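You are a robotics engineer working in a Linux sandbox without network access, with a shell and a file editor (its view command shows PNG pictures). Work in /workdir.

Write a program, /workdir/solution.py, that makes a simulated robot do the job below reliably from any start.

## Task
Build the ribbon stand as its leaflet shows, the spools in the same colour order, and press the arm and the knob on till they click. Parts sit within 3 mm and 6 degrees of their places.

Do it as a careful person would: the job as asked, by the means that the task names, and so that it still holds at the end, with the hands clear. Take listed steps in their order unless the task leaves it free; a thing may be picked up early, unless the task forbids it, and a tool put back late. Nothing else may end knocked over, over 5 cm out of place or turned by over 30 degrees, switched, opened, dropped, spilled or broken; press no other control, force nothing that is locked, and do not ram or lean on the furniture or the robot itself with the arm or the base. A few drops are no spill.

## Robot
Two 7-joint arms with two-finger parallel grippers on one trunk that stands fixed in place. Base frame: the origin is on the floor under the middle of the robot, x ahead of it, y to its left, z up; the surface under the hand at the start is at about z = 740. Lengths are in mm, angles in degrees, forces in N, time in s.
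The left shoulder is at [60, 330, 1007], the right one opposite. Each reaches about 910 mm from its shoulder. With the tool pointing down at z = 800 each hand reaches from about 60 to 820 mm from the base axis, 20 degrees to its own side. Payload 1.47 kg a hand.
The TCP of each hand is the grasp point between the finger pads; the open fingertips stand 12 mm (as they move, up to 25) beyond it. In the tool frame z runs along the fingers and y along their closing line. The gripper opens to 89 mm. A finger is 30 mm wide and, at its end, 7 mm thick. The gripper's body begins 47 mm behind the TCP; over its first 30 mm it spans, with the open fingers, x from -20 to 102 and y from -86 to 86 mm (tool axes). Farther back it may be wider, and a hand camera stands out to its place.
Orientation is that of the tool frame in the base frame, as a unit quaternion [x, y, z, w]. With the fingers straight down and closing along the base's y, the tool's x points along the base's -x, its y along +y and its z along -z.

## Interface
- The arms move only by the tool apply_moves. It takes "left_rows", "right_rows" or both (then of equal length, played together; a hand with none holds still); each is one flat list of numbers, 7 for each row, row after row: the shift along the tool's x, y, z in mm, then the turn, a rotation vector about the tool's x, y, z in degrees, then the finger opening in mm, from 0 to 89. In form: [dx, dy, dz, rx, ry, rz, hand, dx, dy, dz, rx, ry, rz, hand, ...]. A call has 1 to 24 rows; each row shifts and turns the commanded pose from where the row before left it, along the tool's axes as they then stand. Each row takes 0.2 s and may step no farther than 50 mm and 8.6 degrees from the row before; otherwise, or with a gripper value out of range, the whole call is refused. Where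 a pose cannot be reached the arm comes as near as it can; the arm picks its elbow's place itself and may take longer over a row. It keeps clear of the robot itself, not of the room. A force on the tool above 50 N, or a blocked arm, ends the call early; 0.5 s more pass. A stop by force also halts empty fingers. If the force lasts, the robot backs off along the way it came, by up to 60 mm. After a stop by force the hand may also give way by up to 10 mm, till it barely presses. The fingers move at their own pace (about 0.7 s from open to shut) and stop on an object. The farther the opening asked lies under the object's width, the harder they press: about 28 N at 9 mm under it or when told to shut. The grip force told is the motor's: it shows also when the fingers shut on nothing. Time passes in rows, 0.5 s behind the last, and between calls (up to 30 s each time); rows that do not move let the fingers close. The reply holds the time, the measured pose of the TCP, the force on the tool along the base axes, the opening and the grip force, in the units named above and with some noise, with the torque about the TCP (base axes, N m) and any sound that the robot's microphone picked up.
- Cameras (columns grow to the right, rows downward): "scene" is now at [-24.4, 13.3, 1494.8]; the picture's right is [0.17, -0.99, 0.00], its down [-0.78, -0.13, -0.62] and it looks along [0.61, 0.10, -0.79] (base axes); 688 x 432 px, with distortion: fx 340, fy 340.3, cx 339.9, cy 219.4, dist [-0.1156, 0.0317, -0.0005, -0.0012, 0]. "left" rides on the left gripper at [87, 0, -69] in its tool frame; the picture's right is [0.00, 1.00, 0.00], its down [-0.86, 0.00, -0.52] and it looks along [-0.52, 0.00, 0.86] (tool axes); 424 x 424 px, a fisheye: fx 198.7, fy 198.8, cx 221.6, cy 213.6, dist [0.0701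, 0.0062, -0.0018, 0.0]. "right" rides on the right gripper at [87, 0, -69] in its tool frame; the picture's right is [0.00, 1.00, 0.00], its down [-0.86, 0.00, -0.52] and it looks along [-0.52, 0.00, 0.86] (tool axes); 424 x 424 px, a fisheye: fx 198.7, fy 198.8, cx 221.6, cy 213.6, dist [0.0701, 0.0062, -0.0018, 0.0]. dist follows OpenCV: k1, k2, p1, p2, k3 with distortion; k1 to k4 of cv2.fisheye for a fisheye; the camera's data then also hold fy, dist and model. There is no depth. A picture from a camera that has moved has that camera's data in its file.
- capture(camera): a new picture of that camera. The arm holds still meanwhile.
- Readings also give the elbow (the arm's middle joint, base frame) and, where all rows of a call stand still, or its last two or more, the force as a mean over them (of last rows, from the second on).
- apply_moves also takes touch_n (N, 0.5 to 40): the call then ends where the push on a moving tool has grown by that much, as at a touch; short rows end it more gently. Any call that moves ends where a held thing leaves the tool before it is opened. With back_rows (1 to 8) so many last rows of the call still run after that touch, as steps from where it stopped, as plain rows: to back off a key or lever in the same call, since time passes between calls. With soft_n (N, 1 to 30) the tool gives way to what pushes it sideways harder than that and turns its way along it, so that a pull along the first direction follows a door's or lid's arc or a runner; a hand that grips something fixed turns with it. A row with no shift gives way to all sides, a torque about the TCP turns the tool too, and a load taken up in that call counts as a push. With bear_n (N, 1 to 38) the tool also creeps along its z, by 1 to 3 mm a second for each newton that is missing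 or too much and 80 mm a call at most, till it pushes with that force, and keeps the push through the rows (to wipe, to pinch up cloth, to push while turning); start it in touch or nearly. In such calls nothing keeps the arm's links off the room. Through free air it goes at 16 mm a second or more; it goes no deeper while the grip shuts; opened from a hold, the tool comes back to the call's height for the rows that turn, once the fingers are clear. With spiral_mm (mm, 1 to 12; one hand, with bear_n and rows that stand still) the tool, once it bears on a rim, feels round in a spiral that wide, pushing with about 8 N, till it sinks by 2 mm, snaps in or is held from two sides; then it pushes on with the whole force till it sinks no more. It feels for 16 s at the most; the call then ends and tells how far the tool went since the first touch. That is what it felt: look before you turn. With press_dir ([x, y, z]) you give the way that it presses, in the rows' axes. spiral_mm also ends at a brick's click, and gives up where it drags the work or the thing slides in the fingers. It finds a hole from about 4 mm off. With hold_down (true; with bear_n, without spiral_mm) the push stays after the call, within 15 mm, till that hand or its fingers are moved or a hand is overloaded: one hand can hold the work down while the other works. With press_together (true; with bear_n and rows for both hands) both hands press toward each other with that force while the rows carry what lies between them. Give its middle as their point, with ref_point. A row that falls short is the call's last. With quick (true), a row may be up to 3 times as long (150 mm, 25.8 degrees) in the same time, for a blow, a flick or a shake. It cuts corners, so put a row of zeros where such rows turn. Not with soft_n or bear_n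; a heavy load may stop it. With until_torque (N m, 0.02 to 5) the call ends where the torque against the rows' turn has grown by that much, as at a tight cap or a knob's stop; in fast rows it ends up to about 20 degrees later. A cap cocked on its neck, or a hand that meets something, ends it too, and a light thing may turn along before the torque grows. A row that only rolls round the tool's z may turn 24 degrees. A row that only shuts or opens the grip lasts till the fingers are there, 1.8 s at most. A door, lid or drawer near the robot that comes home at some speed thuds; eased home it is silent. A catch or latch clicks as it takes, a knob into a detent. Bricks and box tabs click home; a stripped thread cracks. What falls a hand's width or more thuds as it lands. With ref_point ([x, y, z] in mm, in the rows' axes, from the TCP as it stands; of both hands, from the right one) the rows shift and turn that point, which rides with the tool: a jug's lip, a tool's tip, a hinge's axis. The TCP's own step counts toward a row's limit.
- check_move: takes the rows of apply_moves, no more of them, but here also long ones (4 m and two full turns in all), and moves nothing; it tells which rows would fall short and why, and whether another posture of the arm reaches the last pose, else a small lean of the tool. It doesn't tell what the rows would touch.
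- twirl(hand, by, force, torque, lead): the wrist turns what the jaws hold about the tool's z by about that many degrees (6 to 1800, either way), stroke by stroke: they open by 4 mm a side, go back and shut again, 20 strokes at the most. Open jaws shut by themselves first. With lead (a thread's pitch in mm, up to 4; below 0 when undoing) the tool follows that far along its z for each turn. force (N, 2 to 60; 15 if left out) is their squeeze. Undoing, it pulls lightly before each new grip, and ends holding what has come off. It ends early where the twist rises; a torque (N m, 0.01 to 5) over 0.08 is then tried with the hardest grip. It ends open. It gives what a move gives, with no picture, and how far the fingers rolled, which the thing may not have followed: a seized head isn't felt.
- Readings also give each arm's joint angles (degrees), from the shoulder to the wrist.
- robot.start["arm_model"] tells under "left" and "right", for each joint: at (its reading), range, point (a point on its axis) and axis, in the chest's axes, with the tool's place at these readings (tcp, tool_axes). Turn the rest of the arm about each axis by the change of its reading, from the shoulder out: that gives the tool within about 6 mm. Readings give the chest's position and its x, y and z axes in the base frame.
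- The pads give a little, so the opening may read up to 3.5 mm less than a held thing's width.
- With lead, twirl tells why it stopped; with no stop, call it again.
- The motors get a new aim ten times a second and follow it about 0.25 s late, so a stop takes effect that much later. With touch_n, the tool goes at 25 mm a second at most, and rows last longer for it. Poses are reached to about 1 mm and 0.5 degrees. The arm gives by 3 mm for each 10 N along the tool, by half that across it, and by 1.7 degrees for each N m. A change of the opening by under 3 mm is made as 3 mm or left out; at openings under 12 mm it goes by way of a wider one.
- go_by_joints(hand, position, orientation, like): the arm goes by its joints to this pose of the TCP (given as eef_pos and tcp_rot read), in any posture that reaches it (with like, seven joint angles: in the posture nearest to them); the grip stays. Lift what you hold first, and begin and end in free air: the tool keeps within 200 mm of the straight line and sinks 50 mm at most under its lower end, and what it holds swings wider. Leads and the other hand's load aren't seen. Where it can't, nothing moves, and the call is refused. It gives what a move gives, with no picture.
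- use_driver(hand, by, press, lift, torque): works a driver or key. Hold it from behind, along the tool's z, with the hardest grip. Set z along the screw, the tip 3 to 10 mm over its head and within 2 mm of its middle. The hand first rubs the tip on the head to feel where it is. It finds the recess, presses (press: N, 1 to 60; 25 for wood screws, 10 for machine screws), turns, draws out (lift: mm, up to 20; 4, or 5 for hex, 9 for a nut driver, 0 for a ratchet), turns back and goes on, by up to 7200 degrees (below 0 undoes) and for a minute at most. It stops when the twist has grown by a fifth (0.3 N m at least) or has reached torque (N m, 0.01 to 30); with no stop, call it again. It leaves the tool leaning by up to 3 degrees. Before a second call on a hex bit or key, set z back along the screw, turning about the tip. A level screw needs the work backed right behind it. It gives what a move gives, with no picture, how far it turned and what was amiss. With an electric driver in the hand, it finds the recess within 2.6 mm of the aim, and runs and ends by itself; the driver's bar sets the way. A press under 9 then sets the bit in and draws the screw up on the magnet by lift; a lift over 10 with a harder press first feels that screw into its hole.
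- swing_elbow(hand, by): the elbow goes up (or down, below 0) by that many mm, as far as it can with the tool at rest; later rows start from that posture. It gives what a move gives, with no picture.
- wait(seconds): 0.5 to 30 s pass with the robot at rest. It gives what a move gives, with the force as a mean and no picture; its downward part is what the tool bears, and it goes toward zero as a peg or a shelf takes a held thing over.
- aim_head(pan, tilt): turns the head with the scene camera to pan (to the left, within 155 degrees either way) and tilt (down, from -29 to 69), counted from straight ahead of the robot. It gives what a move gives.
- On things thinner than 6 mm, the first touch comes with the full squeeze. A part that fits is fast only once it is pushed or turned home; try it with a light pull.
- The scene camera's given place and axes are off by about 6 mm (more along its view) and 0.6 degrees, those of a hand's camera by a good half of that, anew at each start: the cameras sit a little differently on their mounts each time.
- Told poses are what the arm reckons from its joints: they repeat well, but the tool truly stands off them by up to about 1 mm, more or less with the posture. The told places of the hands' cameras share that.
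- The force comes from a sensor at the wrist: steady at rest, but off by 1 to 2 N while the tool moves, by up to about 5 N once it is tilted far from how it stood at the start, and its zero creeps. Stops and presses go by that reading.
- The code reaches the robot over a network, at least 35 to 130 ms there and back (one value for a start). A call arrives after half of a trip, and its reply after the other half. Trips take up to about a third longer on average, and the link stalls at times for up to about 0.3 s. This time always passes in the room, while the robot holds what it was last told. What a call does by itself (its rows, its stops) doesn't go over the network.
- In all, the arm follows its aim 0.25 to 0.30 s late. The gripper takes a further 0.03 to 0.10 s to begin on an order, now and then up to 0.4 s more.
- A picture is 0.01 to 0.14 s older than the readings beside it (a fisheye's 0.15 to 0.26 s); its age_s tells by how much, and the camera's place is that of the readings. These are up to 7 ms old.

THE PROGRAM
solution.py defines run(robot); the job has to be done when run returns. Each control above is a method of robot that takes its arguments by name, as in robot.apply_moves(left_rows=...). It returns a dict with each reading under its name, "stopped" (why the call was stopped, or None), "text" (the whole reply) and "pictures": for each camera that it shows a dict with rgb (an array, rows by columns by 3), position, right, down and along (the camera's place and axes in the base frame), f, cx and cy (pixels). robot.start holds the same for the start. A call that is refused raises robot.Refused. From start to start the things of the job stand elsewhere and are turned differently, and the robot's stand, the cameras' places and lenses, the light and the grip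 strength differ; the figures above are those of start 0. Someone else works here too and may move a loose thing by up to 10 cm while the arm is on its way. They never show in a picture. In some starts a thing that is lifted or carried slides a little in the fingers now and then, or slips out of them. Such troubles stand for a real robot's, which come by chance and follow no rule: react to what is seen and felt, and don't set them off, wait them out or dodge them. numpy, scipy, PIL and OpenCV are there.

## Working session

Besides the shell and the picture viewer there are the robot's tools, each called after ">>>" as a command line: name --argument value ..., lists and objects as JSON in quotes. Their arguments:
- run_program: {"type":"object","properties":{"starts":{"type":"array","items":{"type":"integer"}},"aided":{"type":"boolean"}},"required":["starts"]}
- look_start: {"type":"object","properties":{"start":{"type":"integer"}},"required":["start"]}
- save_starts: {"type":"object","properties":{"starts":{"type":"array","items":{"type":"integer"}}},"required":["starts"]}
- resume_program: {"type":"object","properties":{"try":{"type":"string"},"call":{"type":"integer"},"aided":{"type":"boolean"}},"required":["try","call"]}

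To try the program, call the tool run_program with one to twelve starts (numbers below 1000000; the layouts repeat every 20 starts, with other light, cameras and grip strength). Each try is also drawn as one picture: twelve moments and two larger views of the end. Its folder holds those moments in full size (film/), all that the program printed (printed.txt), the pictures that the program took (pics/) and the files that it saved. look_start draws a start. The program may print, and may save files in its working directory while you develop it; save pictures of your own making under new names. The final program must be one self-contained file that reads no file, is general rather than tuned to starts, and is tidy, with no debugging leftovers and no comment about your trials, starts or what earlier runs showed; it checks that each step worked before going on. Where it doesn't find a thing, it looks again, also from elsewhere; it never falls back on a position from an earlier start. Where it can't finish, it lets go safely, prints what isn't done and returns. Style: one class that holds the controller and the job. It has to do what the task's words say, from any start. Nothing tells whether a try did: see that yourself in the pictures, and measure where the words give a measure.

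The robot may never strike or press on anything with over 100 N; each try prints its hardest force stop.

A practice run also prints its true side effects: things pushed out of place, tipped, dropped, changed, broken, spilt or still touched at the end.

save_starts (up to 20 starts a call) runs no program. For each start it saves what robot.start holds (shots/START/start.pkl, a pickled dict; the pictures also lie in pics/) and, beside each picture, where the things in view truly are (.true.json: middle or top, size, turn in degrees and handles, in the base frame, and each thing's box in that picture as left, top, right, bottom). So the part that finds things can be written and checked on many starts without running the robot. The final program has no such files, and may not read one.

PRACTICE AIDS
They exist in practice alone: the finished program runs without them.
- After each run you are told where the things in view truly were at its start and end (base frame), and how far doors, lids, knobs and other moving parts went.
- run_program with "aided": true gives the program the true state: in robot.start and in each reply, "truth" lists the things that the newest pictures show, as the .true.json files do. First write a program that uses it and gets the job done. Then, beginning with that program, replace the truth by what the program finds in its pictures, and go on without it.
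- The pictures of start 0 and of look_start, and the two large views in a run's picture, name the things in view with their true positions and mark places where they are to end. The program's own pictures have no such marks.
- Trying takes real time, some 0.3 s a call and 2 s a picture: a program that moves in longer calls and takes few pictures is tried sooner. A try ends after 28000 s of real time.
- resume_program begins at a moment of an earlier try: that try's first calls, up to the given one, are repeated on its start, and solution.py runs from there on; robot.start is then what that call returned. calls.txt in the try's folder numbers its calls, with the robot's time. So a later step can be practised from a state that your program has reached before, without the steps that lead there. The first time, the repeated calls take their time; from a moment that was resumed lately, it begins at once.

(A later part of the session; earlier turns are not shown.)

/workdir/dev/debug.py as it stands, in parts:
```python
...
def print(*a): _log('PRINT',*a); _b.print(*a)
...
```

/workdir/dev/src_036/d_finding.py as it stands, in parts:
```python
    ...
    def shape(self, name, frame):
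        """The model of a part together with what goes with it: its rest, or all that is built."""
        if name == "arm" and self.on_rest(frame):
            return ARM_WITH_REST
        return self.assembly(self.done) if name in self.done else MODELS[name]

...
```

>>> run_program --starts '[74,75,76,77,78,79,80,81,82,83,84,85]' --aided false

```text
start 74: the program ran to its end; ended at 814 s after 712 calls; force stops 0; side effects: none; picture: runs/036_start74/film.png
truly, at the start (base frame, mm): ribbon stand plinth middle [633.0, -55.0, 754.0], turned -65.0 degrees; ribbon stand upright middle [624.0, 133.0, 751.0], turned -160.0 degrees; satin ribbon spool middle [557.0, 456.0, 750.0], turned 119.0 degrees; satin ribbon spool middle [667.0, 418.0, 750.0], turned -154.0 degrees; satin ribbon spool middle [682.0, 234.0, 750.0], turned -147.0 degrees; satin ribbon spool middle [518.0, 347.0, 750.0], turned -48.0 degrees; satin ribbon spool middle [572.0, 223.0, 750.0], turned 81.0 degrees; ribbon stand arm middle [492.0, -33.0, 760.0], turned -18.0 degrees; ribbon stand knob middle [649.0, 345.0, 750.0], turned -154.0 degrees; dowel rest middle [491.0, -39.0, 750.0], turned -108.0 degrees; pressure cup middle [532.0, -205.0, 747.0], turned -90.0 degrees; waxer thumb nut middle [532.0, -285.0, 747.0], turned -90.0 degrees; worn wax ring middle [532.0, -365.0, 748.0], turned -90.0 degrees
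truly, at the end (base frame, mm): ribbon stand plinth middle [616.0, -31.0, 754.0], turned 80.0 degrees; ribbon stand upright middle [605.0, -95.0, 803.0], turned -100.0 degrees; satin ribbon spool middle [610.0, -67.0, 834.0], turned 173.0 degrees; satin ribbon spool middle [614.0, -47.0, 833.0], turned 169.0 degrees; satin ribbon spool middle [617.0, -27.0, 832.0], turned 167.0 degrees; satin ribbon spool middle [621.0, -7.0, 832.0], turned -9.0 degrees; satin ribbon spool middle [625.0, 14.0, 831.0], turned -139.0 degrees; ribbon stand knob middle [629.0, 37.0, 832.0], turned 168.0 degrees; worn wax ring middle [532.0, -365.0, 748.0], turned -90.0 degrees; waxer thumb nut middle [532.0, -285.0, 747.0], turned -90.0 degrees; scrap tray middle [542.0, -495.0, 753.0], turned -90.0 degrees; pressure cup middle [532.0, -205.0, 747.0], turned -90.0 degrees; new wax ring middle [642.0, -435.0, 748.0], turned -90.0 degrees
The ribbon stand is built.

start 75: the program ran to its end; ended at 789 s after 688 calls; force stops 0; side effects: none; picture: runs/036_start75/film.png
truly, at the start (base frame, mm): ribbon stand plinth middle [461.0, -4.0, 754.0], turned 56.0 degrees; ribbon stand upright middle [413.0, 221.0, 751.0], turned -66.0 degrees; satin ribbon spool middle [364.0, 463.0, 750.0], turned 78.0 degrees; satin ribbon spool middle [518.0, 419.0, 750.0], turned -18.0 degrees; satin ribbon spool middle [527.0, 330.0, 750.0], turned 3.0 degrees; satin ribbon spool middle [294.0, 251.0, 750.0], turned 94.0 degrees; satin ribbon spool middle [403.0, 348.0, 750.0], turned -124.0 degrees; ribbon stand arm middle [285.0, 18.0, 760.0], turned 32.0 degrees; ribbon stand knob middle [491.0, 505.0, 750.0], turned -132.0 degrees; ribbon stand leaflet middle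 [672.0, 156.0, 873.0], turned -90.0 degrees; dowel rest middle [289.0, 14.0, 750.0], turned -58.0 degrees; pressure cup middle [332.0, -155.0, 747.0], turned -90.0 degrees; waxer thumb nut middle [332.0, -235.0, 747.0], turned -90.0 degrees; yarn waxer leaflet middle [671.0, -295.0, 873.0], turned -90.0 degrees
truly, at the end (base frame, mm): ribbon stand plinth middle [472.0, 0.0, 754.0], turned 80.0 degrees; ribbon stand upright middle [461.0, -63.0, 803.0], turned -103.0 degrees; satin ribbon spool middle [466.0, -36.0, 834.0], turned -126.0 degrees; satin ribbon spool middle [470.0, -15.0, 833.0], turned -9.0 degrees; satin ribbon spool middle [473.0, 5.0, 832.0], turned -11.0 degrees; satin ribbon spool middle [477.0, 25.0, 832.0], turned -174.0 degrees; satin ribbon spool middle [481.0, 45.0, 831.0], turned 165.0 degrees; ribbon stand knob middle [485.0, 68.0, 832.0], turned 167.0 degrees; scrap tray middle [342.0, -445.0, 753.0], turned -90.0 degrees; new wax ring middle [442.0, -385.0, 748.0], turned -90.0 degrees; worn wax ring middle [332.0, -315.0, 748.0], turned -90.0 degrees; waxer thumb nut middle [332.0, -235.0, 747.0], turned -90.0 degrees; ribbon stand leaflet middle [672.0, 156.0, 873.0], turned -90.0 degrees; yarn waxer leaflet middle [671.0, -295.0, 873.0], turned -90.0 degrees; pressure cup middle [332.0, -155.0, 747.0], turned -90.0 degrees
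The ribbon stand is built.

start 76: the program ran to its end; ended at 860 s after 754 calls; force stops 0; side effects: none; picture: runs/036_start76/film.png
truly, at the start (base frame, mm): ribbon stand plinth middle [661.0, -57.0, 754.0], turned 55.0 degrees; ribbon stand upright middle [527.0, 192.0, 751.0], turned 90.0 degrees; satin ribbon spool middle [607.0, 409.0, 750.0], turned -85.0 degrees; satin ribbon spool middle [716.0, 234.0, 750.0], turned 26.0 degrees; satin ribbon spool middle [706.0, 113.0, 750.0], turned -144.0 degrees; satin ribbon spool middle [488.0, 415.0, 750.0], turned 65.0 degrees; satin ribbon spool middle [606.0, 227.0, 750.0], turned -81.0 degrees; ribbon stand arm middle [494.0, -2.0, 760.0], turned 1.0 degrees; ribbon stand knob middle [571.0, 345.0, 750.0], turned -129.0 degrees; dowel rest middle [495.0, -8.0, 750.0], turned -89.0 degrees; pressure cup middle [532.0, -205.0, 747.0], turned -90.0 degrees; waxer thumb nut middle [532.0, -285.0, 747.0], turned -90.0 degrees; worn wax ring middle [532.0, -365.0, 748.0], turned -90.0 degrees
truly, at the end (base frame, mm): ribbon stand plinth middle [625.0, -15.0, 754.0], turned 81.0 degrees; ribbon stand upright middle [615.0, -79.0, 803.0], turned -105.0 degrees; satin ribbon spool middle [619.0, -51.0, 834.0], turned 13.0 degrees; satin ribbon spool middle [622.0, -31.0, 833.0], turned -13.0 degrees; satin ribbon spool middle [626.0, -10.0, 832.0], turned -10.0 degrees; satin ribbon spool middle [629.0, 10.0, 832.0], turned -13.0 degrees; satin ribbon spool middle [633.0, 30.0, 831.0], turned -6.0 degrees; ribbon stand knob middle [636.0, 53.0, 832.0], turned 168.0 degrees; worn wax ring middle [532.0, -365.0, 748.0], turned -90.0 degrees; scrap tray middle [542.0, -495.0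, 753.0], turned -90.0 degrees; waxer thumb nut middle [532.0, -285.0, 747.0], turned -90.0 degrees; pressure cup middle [532.0, -205.0, 747.0], turned -90.0 degrees; new wax ring middle [642.0, -435.0, 748.0], turned -90.0 degrees
The ribbon stand is built.

start 77: the program ran to its end; ended at 848 s after 746 calls; force stops 0; side effects: none; picture: runs/036_start77/film.png
truly, at the start (base frame, mm): ribbon stand plinth middle [627.0, -6.0, 754.0], turned -78.0 degrees; ribbon stand upright middle [582.0, 155.0, 751.0], turned -177.0 degrees; satin ribbon spool middle [573.0, 250.0, 750.0], turned 20.0 degrees; satin ribbon spool middle [751.0, 347.0, 750.0], turned 125.0 degrees; satin ribbon spool middle [658.0, 247.0, 750.0], turned -95.0 degrees; satin ribbon spool middle [446.0, 137.0, 750.0], turned -43.0 degrees; satin ribbon spool middle [428.0, 318.0, 750.0], turned 27.0 degrees; ribbon stand arm middle [440.0, -11.0, 760.0], turned -31.0 degrees; ribbon stand knob middle [574.0, 388.0, 750.0], turned -55.0 degrees; dowel rest middle [438.0, -16.0, 750.0], turned -121.0 degrees; pressure cup middle [482.0, -255.0, 747.0], turned -90.0 degrees
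truly, at the end (base frame, mm): ribbon stand plinth middle [576.0, -4.0, 754.0], turned 90.0 degrees; ribbon stand upright middle [576.0, -68.0, 803.0], turned -90.0 degrees; satin ribbon spool middle [576.0, -40.0, 834.0], turned -1.0 degrees; satin ribbon spool middle [576.0, -20.0, 833.0], turned 153.0 degrees; satin ribbon spool middle [576.0, 1.0, 832.0], turned 80.0 degrees; satin ribbon spool middle [575.0, 21.0, 832.0], turned 1.0 degrees; satin ribbon spool middle [576.0, 41.0, 831.0], turned -1.0 degrees; ribbon stand knob middle [575.0, 65.0, 832.0], turned 3.0 degrees; worn wax ring middle [482.0, -415.0, 748.0], turned -90.0 degrees; waxer thumb nut middle [482.0, -335.0, 747.0], turned -90.0 degrees; pressure cup middle [482.0, -255.0, 747.0], turned -90.0 degrees; scrap tray middle [492.0, -545.0, 753.0], turned -90.0 degrees; new wax ring middle [592.0, -485.0, 748.0], turned -90.0 degrees
The ribbon stand is built.

start 78: the program ran to its end; ended at 812 s after 696 calls; force stops 0; side effects: none; picture: runs/036_start78/film.png
truly, at the start (base frame, mm): ribbon stand plinth middle [652.0, 19.0, 754.0], turned -144.0 degrees; ribbon stand upright middle [685.0, 220.0, 751.0], turned -68.0 degrees; satin ribbon spool middle [509.0, 414.0, 750.0], turned -160.0 degrees; satin ribbon spool middle [632.0, 487.0, 750.0], turned -63.0 degrees; satin ribbon spool middle [493.0, 324.0, 750.0], turned -54.0 degrees; satin ribbon spool middle [760.0, 440.0, 750.0], turned 168.0 degrees; satin ribbon spool middle [567.0, 222.0, 750.0], turned -97.0 degrees; ribbon stand arm middle [488.0, 73.0, 760.0], turned -25.0 degrees; ribbon stand knob middle [454.0, 205.0, 750.0], turned -7.0 degrees; dowel rest middle [486.0, 67.0, 750.0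], turned -115.0 degrees; pressure cup middle [532.0, -155.0, 747.0], turned -90.0 degrees; waxer thumb nut middle [532.0, -235.0, 747.0], turned -90.0 degrees; worn wax ring middle [532.0, -315.0, 748.0], turned -90.0 degrees
truly, at the end (base frame, mm): ribbon stand plinth middle [601.0, 66.0, 754.0], turned 90.0 degrees; ribbon stand upright middle [601.0, 1.0, 803.0], turned -90.0 degrees; satin ribbon spool middle [601.0, 30.0, 834.0], turned -180.0 degrees; satin ribbon spool middle [601.0, 50.0, 833.0], turned 5.0 degrees; satin ribbon spool middle [601.0, 70.0, 832.0], turned 4.0 degrees; satin ribbon spool middle [601.0, 91.0, 832.0], turned 5.0 degrees; satin ribbon spool middle [601.0, 112.0, 831.0], turned -3.0 degrees; ribbon stand knob middle [600.0, 135.0, 832.0], turned 0.0 degrees; scrap tray middle [542.0, -445.0, 753.0], turned -90.0 degrees; worn wax ring middle [532.0, -315.0, 748.0], turned -90.0 degrees; waxer thumb nut middle [532.0, -235.0, 747.0], turned -90.0 degrees; new wax ring middle [642.0, -385.0, 748.0], turned -90.0 degrees; dowel rest middle [486.0, 67.0, 750.0], turned -115.0 degrees; pressure cup middle [532.0, -155.0, 747.0], turned -90.0 degrees
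The ribbon stand is built.

start 79: the program ran to its end; ended at 840 s after 726 calls; force stops 0; side effects: none; picture: runs/036_start79/film.png
truly, at the start (base frame, mm): ribbon stand plinth middle [602.0, 5.0, 754.0], turned 180.0 degrees; ribbon stand upright middle [654.0, 346.0, 751.0], turned 84.0 degrees; satin ribbon spool middle [657.0, 490.0, 750.0], turned -77.0 degrees; satin ribbon spool middle [488.0, 409.0, 750.0], turned -117.0 degrees; satin ribbon spool middle [562.0, 294.0, 750.0], turned -94.0 degrees; satin ribbon spool middle [461.0, 239.0, 750.0], turned -163.0 degrees; satin ribbon spool middle [623.0, 159.0, 750.0], turned 133.0 degrees; ribbon stand arm middle [436.0, 75.0, 760.0], turned -11.0 degrees; ribbon stand knob middle [577.0, 492.0, 750.0], turned -52.0 degrees; dowel rest middle [435.0, 69.0, 750.0], turned -101.0 degrees; pressure cup middle [482.0, -155.0, 747.0], turned -90.0 degrees; waxer thumb nut middle [482.0, -235.0, 747.0], turned -90.0 degrees; worn wax ring middle [482.0, -315.0, 748.0], turned -90.0 degrees
truly, at the end (base frame, mm): ribbon stand plinth middle [593.0, 7.0, 754.0], turned 80.0 degrees; ribbon stand upright middle [582.0, -57.0, 803.0], turned -100.0 degrees; satin ribbon spool middle [587.0, -30.0, 834.0], turned -5.0 degrees; satin ribbon spool middle [589.0, -10.0, 833.0], turned 161.0 degrees; satin ribbon spool middle [593.0, 10.0, 832.0], turned -5.0 degrees; satin ribbon spool middle [597.0, 32.0, 832.0], turned 170.0 degrees; satin ribbon spool middle [600.0, 53.0, 831.0], turned -8.0 degrees; ribbon stand knob middle [604.0, 75.0, 832.0], turned -8.0 degrees; scrap tray middle [492.0, -445.0, 753.0], turned -90.0 degrees; worn wax ring middle [482.0, -315.0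, 748.0], turned -90.0 degrees; waxer thumb nut middle [482.0, -235.0, 747.0], turned -90.0 degrees; new wax ring middle [592.0, -385.0, 748.0], turned -90.0 degrees; pressure cup middle [482.0, -155.0, 747.0], turned -90.0 degrees; dowel rest middle [435.0, 69.0, 750.0], turned -101.0 degrees; ribbon stand leaflet middle [825.0, 262.0, 873.0], turned -89.0 degrees
The ribbon stand is built.

start 80: the program ran to its end; ended at 1131 s after 914 calls; force stops 0; side effects: none; picture: runs/036_start80/film.png
truly, at the start (base frame, mm): ribbon stand plinth middle [594.0, -102.0, 754.0], turned -91.0 degrees; ribbon stand upright middle [621.0, 134.0, 751.0], turned -179.0 degrees; satin ribbon spool middle [484.0, 297.0, 750.0], turned -110.0 degrees; satin ribbon spool middle [594.0, 271.0, 750.0], turned 149.0 degrees; satin ribbon spool middle [537.0, 398.0, 750.0], turned 175.0 degrees; satin ribbon spool middle [495.0, 170.0, 750.0], turned 141.0 degrees; satin ribbon spool middle [634.0, 395.0, 750.0], turned 135.0 degrees; ribbon stand arm middle [423.0, 19.0, 760.0], turned 15.0 degrees; ribbon stand knob middle [719.0, 362.0, 750.0], turned 77.0 degrees; dowel rest middle [425.0, 13.0, 750.0], turned -75.0 degrees; pressure cup middle [482.0, -255.0, 747.0], turned -90.0 degrees; waxer thumb nut middle [482.0, -335.0, 747.0], turned -90.0 degrees
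truly, at the end (base frame, mm): ribbon stand plinth middle [584.0, -18.0, 754.0], turned 80.0 degrees; ribbon stand upright middle [573.0, -82.0, 803.0], turned -100.0 degrees; satin ribbon spool middle [578.0, -54.0, 834.0], turned 149.0 degrees; satin ribbon spool middle [581.0, -34.0, 833.0], turned 171.0 degrees; satin ribbon spool middle [585.0, -13.0, 832.0], turned 170.0 degrees; satin ribbon spool middle [588.0, 7.0, 832.0], turned 171.0 degrees; satin ribbon spool middle [591.0, 27.0, 831.0], turned 171.0 degrees; ribbon stand knob middle [595.0, 50.0, 832.0], turned 174.0 degrees; worn wax ring middle [482.0, -415.0, 748.0], turned -90.0 degrees; waxer thumb nut middle [482.0, -335.0, 747.0], turned -90.0 degrees; pressure cup middle [482.0, -255.0, 747.0], turned -90.0 degrees; scrap tray middle [492.0, -545.0, 753.0], turned -90.0 degrees; new wax ring middle [592.0, -485.0, 748.0], turned -90.0 degrees
Trouble: the plinth slipped out of the fingers.
Trouble: the plinth slipped out of the fingers.
The ribbon stand is built.

start 81: the program ran to its end; ended at 1003 s after 911 calls; force stops 0; side effects: none; picture: runs/036_start81/film.png
truly, at the start (base frame, mm): ribbon stand plinth middle [534.0, 88.0, 754.0], turned -87.0 degrees; ribbon stand upright middle [497.0, 229.0, 751.0], turned 178.0 degrees; satin ribbon spool middle [409.0, 445.0, 750.0], turned 59.0 degrees; satin ribbon spool middle [531.0, 353.0, 750.0], turned 35.0 degrees; satin ribbon spool middle [508.0, 454.0, 750.0], turned 94.0 degrees; satin ribbon spool middle [321.0, 213.0, 750.0], turned 91.0 degrees; satin ribbon spool middle [379.0, 340.0, 750.0], turned 40.0 degrees; ribbon stand arm middle [315.0, 84.0, 760.0], turned -1.0 degrees; ribbon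 stand knob middle [382.0, 118.0, 750.0], turned 57.0 degrees; dowel rest middle [316.0, 78.0, 750.0], turned -91.0 degrees; pressure cup middle [382.0, -155.0, 747.0], turned -90.0 degrees; ribbon stand leaflet middle [715.0, 227.0, 873.0], turned -92.0 degrees; waxer thumb nut middle [382.0, -235.0, 747.0], turned -90.0 degrees
truly, at the end (base frame, mm): ribbon stand plinth middle [526.0, 74.0, 754.0], turned 91.0 degrees; ribbon stand upright middle [527.0, 10.0, 803.0], turned -90.0 degrees; satin ribbon spool middle [526.0, 39.0, 834.0], turned -2.0 degrees; satin ribbon spool middle [526.0, 59.0, 833.0], turned -2.0 degrees; satin ribbon spool middle [526.0, 79.0, 832.0], turned -123.0 degrees; satin ribbon spool middle [526.0, 99.0, 832.0], turned -117.0 degrees; satin ribbon spool middle [526.0, 120.0, 831.0], turned -1.0 degrees; ribbon stand knob middle [525.0, 143.0, 832.0], turned -141.0 degrees; scrap tray middle [392.0, -445.0, 753.0], turned -90.0 degrees; worn wax ring middle [382.0, -315.0, 748.0], turned -90.0 degrees; new wax ring middle [492.0, -385.0, 748.0], turned -90.0 degrees; waxer thumb nut middle [382.0, -235.0, 747.0], turned -90.0 degrees; ribbon stand leaflet middle [715.0, 227.0, 873.0], turned -92.0 degrees; pressure cup middle [382.0, -155.0, 747.0], turned -90.0 degrees; yarn waxer leaflet middle [721.0, -295.0, 873.0], turned -90.0 degrees; dowel rest middle [315.0, 78.0, 750.0], turned -90.0 degrees
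Trouble: the plinth slipped out of the fingers.
The ribbon stand is built.

start 82: the program ran to its end; ended at 1142 s after 927 calls; force stops 0; side effects: none; picture: runs/036_start82/film.png
truly, at the start (base frame, mm): ribbon stand plinth middle [598.0, 104.0, 754.0], turned 131.0 degrees; ribbon stand upright middle [609.0, 254.0, 751.0], turned -177.0 degrees; satin ribbon spool middle [639.0, 341.0, 750.0], turned 34.0 degrees; satin ribbon spool middle [513.0, 502.0, 750.0], turned 160.0 degrees; satin ribbon spool middle [515.0, 377.0, 750.0], turned -152.0 degrees; satin ribbon spool middle [418.0, 185.0, 750.0], turned -173.0 degrees; satin ribbon spool middle [759.0, 486.0, 750.0], turned -61.0 degrees; ribbon stand arm middle [443.0, -5.0, 760.0], turned -3.0 degrees; ribbon stand knob middle [458.0, 303.0, 750.0], turned 3.0 degrees; dowel rest middle [443.0, -11.0, 750.0], turned -93.0 degrees; pressure cup middle [482.0, -155.0, 747.0], turned -90.0 degrees; waxer thumb nut middle [482.0, -235.0, 747.0], turned -90.0 degrees; worn wax ring middle [482.0, -315.0, 748.0], turned -90.0 degrees; ribbon stand leaflet middle [809.0, 166.0, 873.0], turned -90.0 degrees
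truly, at the end (base frame, mm): ribbon stand plinth middle [628.0, 61.0, 754.0], turned 91.0 degrees; ribbon stand upright middle [629.0, -4.0, 803.0], turned -92.0 degrees; satin ribbon spool middle [629.0, 24.0, 834.0], turned -2.0 degrees; satin ribbon spool middle [628.0, 45.0, 833.0], turned -179.0 degrees; satin ribbon spool middle [628.0, 65.0, 832.0], turned 180.0 degrees; satin ribbon spool middle [628.0, 86.0, 832.0], turned -179.0 degrees; satin ribbon spool middle [628.0, 107.0, 831.0], turned -3.0 degrees; ribbon stand knob middle [628.0, 130.0, 832.0], turned 173.0 degrees; scrap tray middle [492.0, -445.0, 753.0], turned -90.0 degrees; worn wax ring middle [482.0, -315.0, 748.0], turned -90.0 degrees; waxer thumb nut middle [482.0, -235.0, 747.0], turned -90.0 degrees; new wax ring middle [592.0, -385.0, 748.0], turned -90.0 degrees; pressure cup middle [482.0, -155.0, 747.0], turned -90.0 degrees
Trouble: the knob slipped out of the fingers.
The ribbon stand is built.

start 83: the program ran to its end; ended at 790 s after 697 calls; force stops 0; side effects: none; picture: runs/036_start83/film.png
truly, at the start (base frame, mm): ribbon stand plinth middle [545.0, 110.0, 754.0], turned 89.0 degrees; ribbon stand upright middle [440.0, 311.0, 751.0], turned 90.0 degrees; satin ribbon spool middle [702.0, 477.0, 750.0], turned 8.0 degrees; satin ribbon spool middle [580.0, 399.0, 750.0], turned -176.0 degrees; satin ribbon spool middle [606.0, 271.0, 750.0], turned 23.0 degrees; satin ribbon spool middle [359.0, 310.0, 750.0], turned -177.0 degrees; satin ribbon spool middle [421.0, 434.0, 750.0], turned -175.0 degrees; ribbon stand arm middle [432.0, 26.0, 760.0], turned 13.0 degrees; ribbon stand knob middle [444.0, 171.0, 750.0], turned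 27.0 degrees; dowel rest middle [434.0, 20.0, 750.0], turned -77.0 degrees; pressure cup middle [432.0, -155.0, 747.0], turned -90.0 degrees; waxer thumb nut middle [432.0, -235.0, 747.0], turned -90.0 degrees; ribbon stand leaflet middle [767.0, 159.0, 873.0], turned -89.0 degrees; worn wax ring middle [432.0, -315.0, 748.0], turned -90.0 degrees; yarn waxer leaflet middle [771.0, -295.0, 873.0], turned -90.0 degrees
truly, at the end (base frame, mm): ribbon stand plinth middle [545.0, 112.0, 754.0], turned 89.0 degrees; ribbon stand upright middle [544.0, 47.0, 803.0], turned -91.0 degrees; satin ribbon spool middle [544.0, 75.0, 834.0], turned -180.0 degrees; satin ribbon spool middle [545.0, 95.0, 833.0], turned 179.0 degrees; satin ribbon spool middle [545.0, 116.0, 832.0], turned 179.0 degrees; satin ribbon spool middle [546.0, 136.0, 832.0], turned 179.0 degrees; satin ribbon spool middle [546.0, 156.0, 831.0], turned 179.0 degrees; ribbon stand knob middle [547.0, 180.0, 832.0], turned -5.0 degrees; scrap tray middle [442.0, -445.0, 753.0], turned -90.0 degrees; worn wax ring middle [432.0, -315.0, 748.0], turned -90.0 degrees; new wax ring middle [542.0, -385.0, 748.0], turned -90.0 degrees; waxer thumb nut middle [432.0, -235.0, 747.0], turned -90.0 degrees; pressure cup middle [432.0, -155.0, 747.0], turned -90.0 degrees; ribbon stand leaflet middle [767.0, 159.0, 873.0], turned -89.0 degrees
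The ribbon stand is built.

start 84: the program ran to its end; ended at 1117 s after 942 calls; force stops 0; side effects: none; picture: runs/036_start84/film.png
truly, at the start (base frame, mm): ribbon stand plinth middle [605.0, -89.0, 754.0], turned 171.0 degrees; ribbon stand upright middle [640.0, 61.0, 751.0], turned -42.0 degrees; satin ribbon spool middle [540.0, 331.0, 750.0], turned -87.0 degrees; satin ribbon spool middle [640.0, 319.0, 750.0], turned -143.0 degrees; satin ribbon spool middle [510.0, 55.0, 750.0], turned 22.0 degrees; satin ribbon spool middle [477.0, 179.0, 750.0], turned 117.0 degrees; satin ribbon spool middle [428.0, 323.0, 750.0], turned -42.0 degrees; ribbon stand arm middle [437.0, -87.0, 760.0], turned -9.0 degrees; ribbon stand knob middle [559.0, 225.0, 750.0], turned -54.0 degrees; dowel rest middle [437.0, -93.0, 750.0], turned -99.0 degrees; pressure cup middle [482.0, -255.0, 747.0], turned -90.0 degrees; waxer thumb nut middle [482.0, -335.0, 747.0], turned -90.0 degrees
truly, at the end (base frame, mm): ribbon stand plinth middle [588.0, -83.0, 754.0], turned 79.0 degrees; ribbon stand upright middle [576.0, -147.0, 803.0], turned -102.0 degrees; satin ribbon spool middle [581.0, -120.0, 834.0], turned -2.0 degrees; satin ribbon spool middle [585.0, -100.0, 833.0], turned 163.0 degrees; satin ribbon spool middle [589.0, -80.0, 832.0], turned -18.0 degrees; satin ribbon spool middle [593.0, -60.0, 832.0], turned 171.0 degrees; satin ribbon spool middle [596.0, -39.0, 831.0], turned -9.0 degrees; ribbon stand knob middle [601.0, -15.0, 832.0], turned -9.0 degrees; worn wax ring middle [482.0, -415.0, 748.0], turned -90.0 degrees; waxer thumb nut middle [482.0, -335.0, 747.0], turned -90.0 degrees; pressure cup middle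 [482.0, -255.0, 747.0], turned -90.0 degrees; scrap tray middle [492.0, -545.0, 753.0], turned -90.0 degrees; new wax ring middle [592.0, -485.0, 748.0], turned -90.0 degrees; dowel rest middle [437.0, -93.0, 750.0], turned -100.0 degrees
Trouble: the yellow slipped out of the fingers.
The ribbon stand is built.

start 85: the program ran to its end; ended at 1151 s after 943 calls; force stops 0; side effects: none; picture: runs/036_start85/film.png
truly, at the start (base frame, mm): ribbon stand plinth middle [535.0, -4.0, 754.0], turned -79.0 degrees; ribbon stand upright middle [482.0, 223.0, 751.0], turned 69.0 degrees; satin ribbon spool middle [607.0, 217.0, 750.0], turned -166.0 degrees; satin ribbon spool middle [399.0, 387.0, 750.0], turned -59.0 degrees; satin ribbon spool middle [539.0, 332.0, 750.0], turned -7.0 degrees; satin ribbon spool middle [420.0, 492.0, 750.0], turned 136.0 degrees; satin ribbon spool middle [638.0, 479.0, 750.0], turned 11.0 degrees; ribbon stand arm middle [396.0, 86.0, 760.0], turned -5.0 degrees; ribbon stand knob middle [375.0, 250.0, 750.0], turned -62.0 degrees; dowel rest middle [396.0, 80.0, 750.0], turned -95.0 degrees; pressure cup middle [432.0, -155.0, 747.0], turned -90.0 degrees; waxer thumb nut middle [432.0, -235.0, 747.0], turned -90.0 degrees; ribbon stand leaflet middle [768.0, 190.0, 873.0], turned -89.0 degrees
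truly, at the end (base frame, mm): ribbon stand plinth middle [585.0, 40.0, 754.0], turned 89.0 degrees; ribbon stand upright middle [585.0, -25.0, 803.0], turned -92.0 degrees; satin ribbon spool middle [585.0, 3.0, 834.0], turned 175.0 degrees; satin ribbon spool middle [585.0, 23.0, 833.0], turned 0.0 degrees; satin ribbon spool middle [585.0, 43.0, 832.0], turned -1.0 degrees; satin ribbon spool middle [586.0, 64.0, 832.0], turned -178.0 degrees; satin ribbon spool middle [586.0, 86.0, 831.0], turned -2.0 degrees; ribbon stand knob middle [586.0, 109.0, 832.0], turned 1.0 degrees; scrap tray middle [442.0, -445.0, 753.0], turned -90.0 degrees; worn wax ring middle [432.0, -315.0, 748.0], turned -90.0 degrees; new wax ring middle [542.0, -385.0, 748.0], turned -90.0 degrees; waxer thumb nut middle [432.0, -235.0, 747.0], turned -90.0 degrees; pressure cup middle [432.0, -155.0, 747.0], turned -90.0 degrees; dowel rest middle [396.0, 80.0, 750.0], turned -95.0 degrees; ribbon stand leaflet middle [768.0, 190.0, 873.0], turned -89.0 degrees
Trouble: the upright slipped out of the fingers.
Trouble: the yellow slipped out of the fingers.
The ribbon stand is built.
```

```bash
cd /workdir; md5sum solution.py runs/036_start74/solution.py; ls runs/036_start74 runs/036_start74/film; sed -n '1,3p;$p' runs/036_start74/calls.txt | cut -c1-200; grep -ci "snap\|heard" runs/036_start*/calls.txt | tr '\n' ' '; echo
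python3 - <<'EOF'
import numpy as np
E={74:(616,-31,80,[(605,-95),(610,-67),(614,-47),(617,-27),(621,-7),(625,14),(629,37)]),
75:(472,0,80,[(461,-63),(466,-36),(470,-15),(473,5),(477,25),(481,45),(485,68)]),
76:(625,-15,81,[(615,-79),(619,-51),(622,-31),(626,-10),(629,10),(633,30),(636,53)]),
77:(576,-4,90,[(576,-68),(576,-40),(576,-20),(576,1),(575,21),(576,41),(575,65)]),
78:(601,66,90,[(601,1),(601,30),(601,50),(601,70),(601,91),(601,112),(600,135)]),
79:(593,7,80,[(582,-57),(587,-30),(589,-10),(593,10),(597,32),(600,53),(604,75)]),
80:(584,-18,80,[(573,-82),(578,-54),(581,-34),(585,-13),(588,7),(591,27),(595,50)]),
81:(526,74,91,[(527,10),(526,39),(526,59),(526,79),(526,99),(526,120),(525,143)]),
82:(628,61,91,[(629,-4),(629,24),(628,45),(628,65),(628,86),(628,107),(628,130)]),
83:(545,112,89,[(544,47),(544,75),(545,95),(545,116),(546,136),(546,156),(547,180)]),
84:(588,-83,79,[(576,-147),(581,-120),(585,-100),(589,-80),(593,-60),(596,-39),(601,-15)]),
85:(585,40,89,[(585,-25),(585,3),(585,23),(585,43),(586,64),(586,86),(586,109)])}
Z=[803,834,833,832,832,831,832]
# nominal distances along the arm from the upright's middle, with the upright leaning 2 deg in its socket (hole 33 above its middle)
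nom=np.array([11+15.5+20.5*k for k in range(5)]+[11+120])+33*np.sin(np.radians(2))
for s,(x,y,h,p) in E.items():
    a=np.radians(h); u=np.array([np.cos(a),np.sin(a)]); w=np.array([-u[1],u[0]]); d=np.array(p)-[x,y]
    al,si=d@u,d@w; arm=np.degrees(np.arctan2(*(d[-1]-d[0])[::-1]))
    print(s,'upright along',round(al[0]+65,1),'| spools+knob along',(al[1:]-al[0]-nom).round(1),'| max side',abs(si).max().round(1),'| arm vs plinth deg',round(arm-h,1))
EOF
```

```text
c866aad674fc70378061511482621723  solution.py
c866aad674fc70378061511482621723  runs/036_start74/solution.py
runs/036_start74:
calls.txt
film
film.png
pics
printed.txt
solution.py

runs/036_start74/film:
00_0s.png
01_50s.png
02_74s.png
03_111s.png
04_156s.png
05_215s.png
06_268s.png
07_372s.png
08_508s.png
09_661s.png
10_734s.png
11_814s.png
1 0.1 s check_move
2 2.1 s apply_moves
3 4.1 s apply_moves
712 813.9 s apply_moves
runs/036_start74/calls.txt:0 runs/036_start75/calls.txt:0 runs/036_start76/calls.txt:0 runs/036_start77/calls.txt:0 runs/036_start78/calls.txt:0 runs/036_start79/calls.txt:0 runs/036_start80/calls.txt:0 runs/036_start81/calls.txt:0 runs/036_start82/calls.txt:0 runs/036_start83/calls.txt:0 runs/036_start84/calls.txt:0 runs/036_start85/calls.txt:0 
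74 upright along 0.1 | spools+knob along [0.8 0.7 0.4 0.3 1.2 2. ] | max side 1.0 | arm vs plinth deg -0.3
75 upright along 1.0 | spools+knob along [-0.2  0.7  0.4  0.3  0.2  1. ] | max side 1.0 | arm vs plinth deg -0.4
76 upright along 0.2 | spools+knob along [0.6 0.4 1.2 0.9 0.8 1.5] | max side 0.9 | arm vs plinth deg -0.0
77 upright along 1.0 | spools+knob along [ 0.3 -0.2  0.3 -0.2 -0.7  0.8] | max side 1.0 | arm vs plinth deg 0.4
78 upright along 0.0 | spools+knob along [1.3 0.8 0.3 0.8 1.3 1.8] | max side 1.0 | arm vs plinth deg 0.4
79 upright along 0.1 | spools+knob along [-0.2 -0.7 -0.8  1.1  1.8  1.7] | max side 1.1 | arm vs plinth deg 0.5
80 upright along 0.1 | spools+knob along [0.8 0.5 1.4 1.1 0.8 1.7] | max side 1.0 | arm vs plinth deg 0.5
81 upright along 1.0 | spools+knob along [ 1.4  0.9  0.4 -0.1  0.3  0.9] | max side 0.8 | arm vs plinth deg -0.1
82 upright along -0.0 | spools+knob along [0.3 0.9 0.4 0.9 1.3 1.8] | max side 1.2 | arm vs plinth deg -0.6
83 upright along -0.0 | spools+knob along [ 0.3 -0.1  0.4 -0.1 -0.6  0.9] | max side 0.8 | arm vs plinth deg -0.3
84 upright along -0.1 | spools+knob along [-0.2 -0.3 -0.4 -0.5  0.2  2.2] | max side 0.5 | arm vs plinth deg 0.3
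85 upright along 0.0 | spools+knob along [ 0.3 -0.2 -0.7 -0.1  1.3  1.8] | max side 1.1 | arm vs plinth deg 0.6
```

View /workdir/runs/036_start85/film.png

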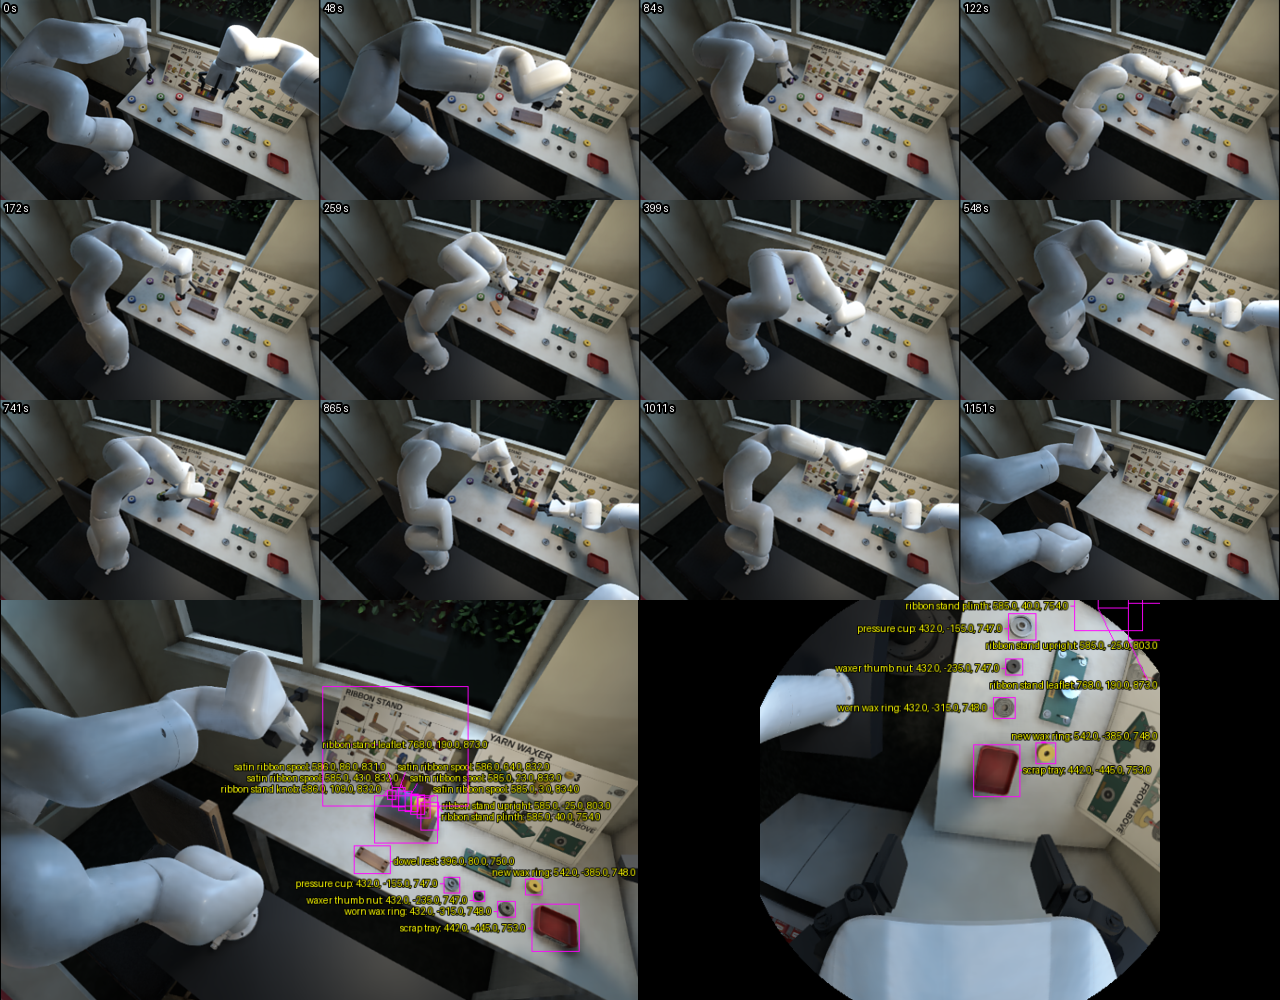

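```bash
cd /workdir; python3 - <<'EOF'
import glob,os,cv2,numpy as np
ims=[]
for s in range(74,86):
    f=sorted(glob.glob(f'runs/036_start{s}/film/*'))[-1]; im=cv2.imread(f)
    hsv=cv2.cvtColor(im,cv2.COLOR_BGR2HSV); h,sa,v=[hsv[...,k].astype(int) for k in range(3)]
    B=lambda m:cv2.GaussianBlur(m.astype(np.float32),(0,0),12)
    sc=B((sa>120)&(v>60)&(h>17)&(h<33))*B((sa>90)&(v>30)&(h>100)&(h<150))*B((sa>70)&(v>30)&(h>45)&(h<90))
    y,x=np.unravel_index(sc.argmax(),sc.shape); y=np.clip(y-40,0,im.shape[0]-85); x=np.clip(x-55,0,im.shape[1]-110)
    c=cv2.resize(im[y:y+85,x:x+110],None,fx=3,fy=3,interpolation=cv2.INTER_CUBIC); c=(255*(c/255.)**0.75).astype(np.uint8)
    cv2.putText(c,str(s),(3,16),0,0.55,(0,255,255),1); ims.append(c)
cv2.imwrite('v/a.png',np.vstack([np.hstack(ims[k:k+4]) for k in (0,4,8)]))
EOF
```

```text
(no output)
```

View /workdir/v/a.png

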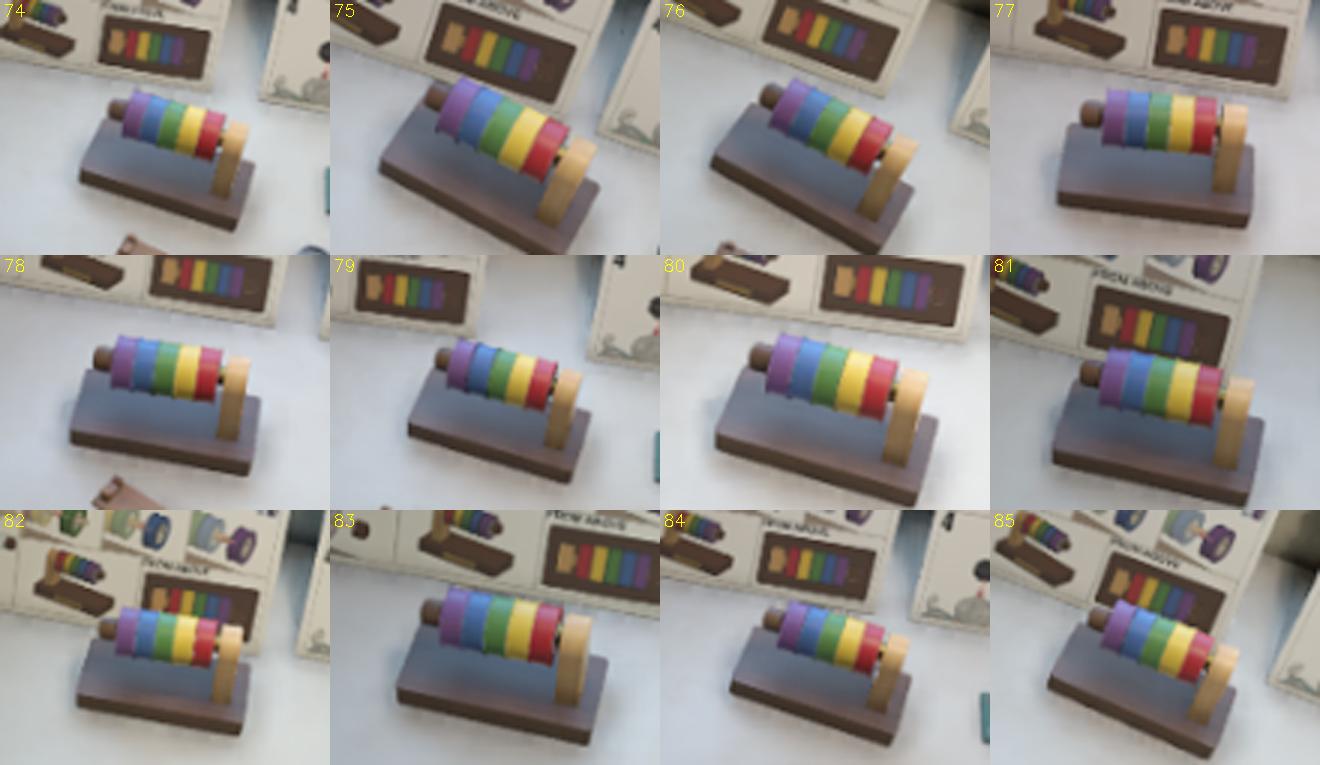

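```bash
cd /workdir; md5sum solution.py
```

```text
c866aad674fc70378061511482621723  solution.py
```

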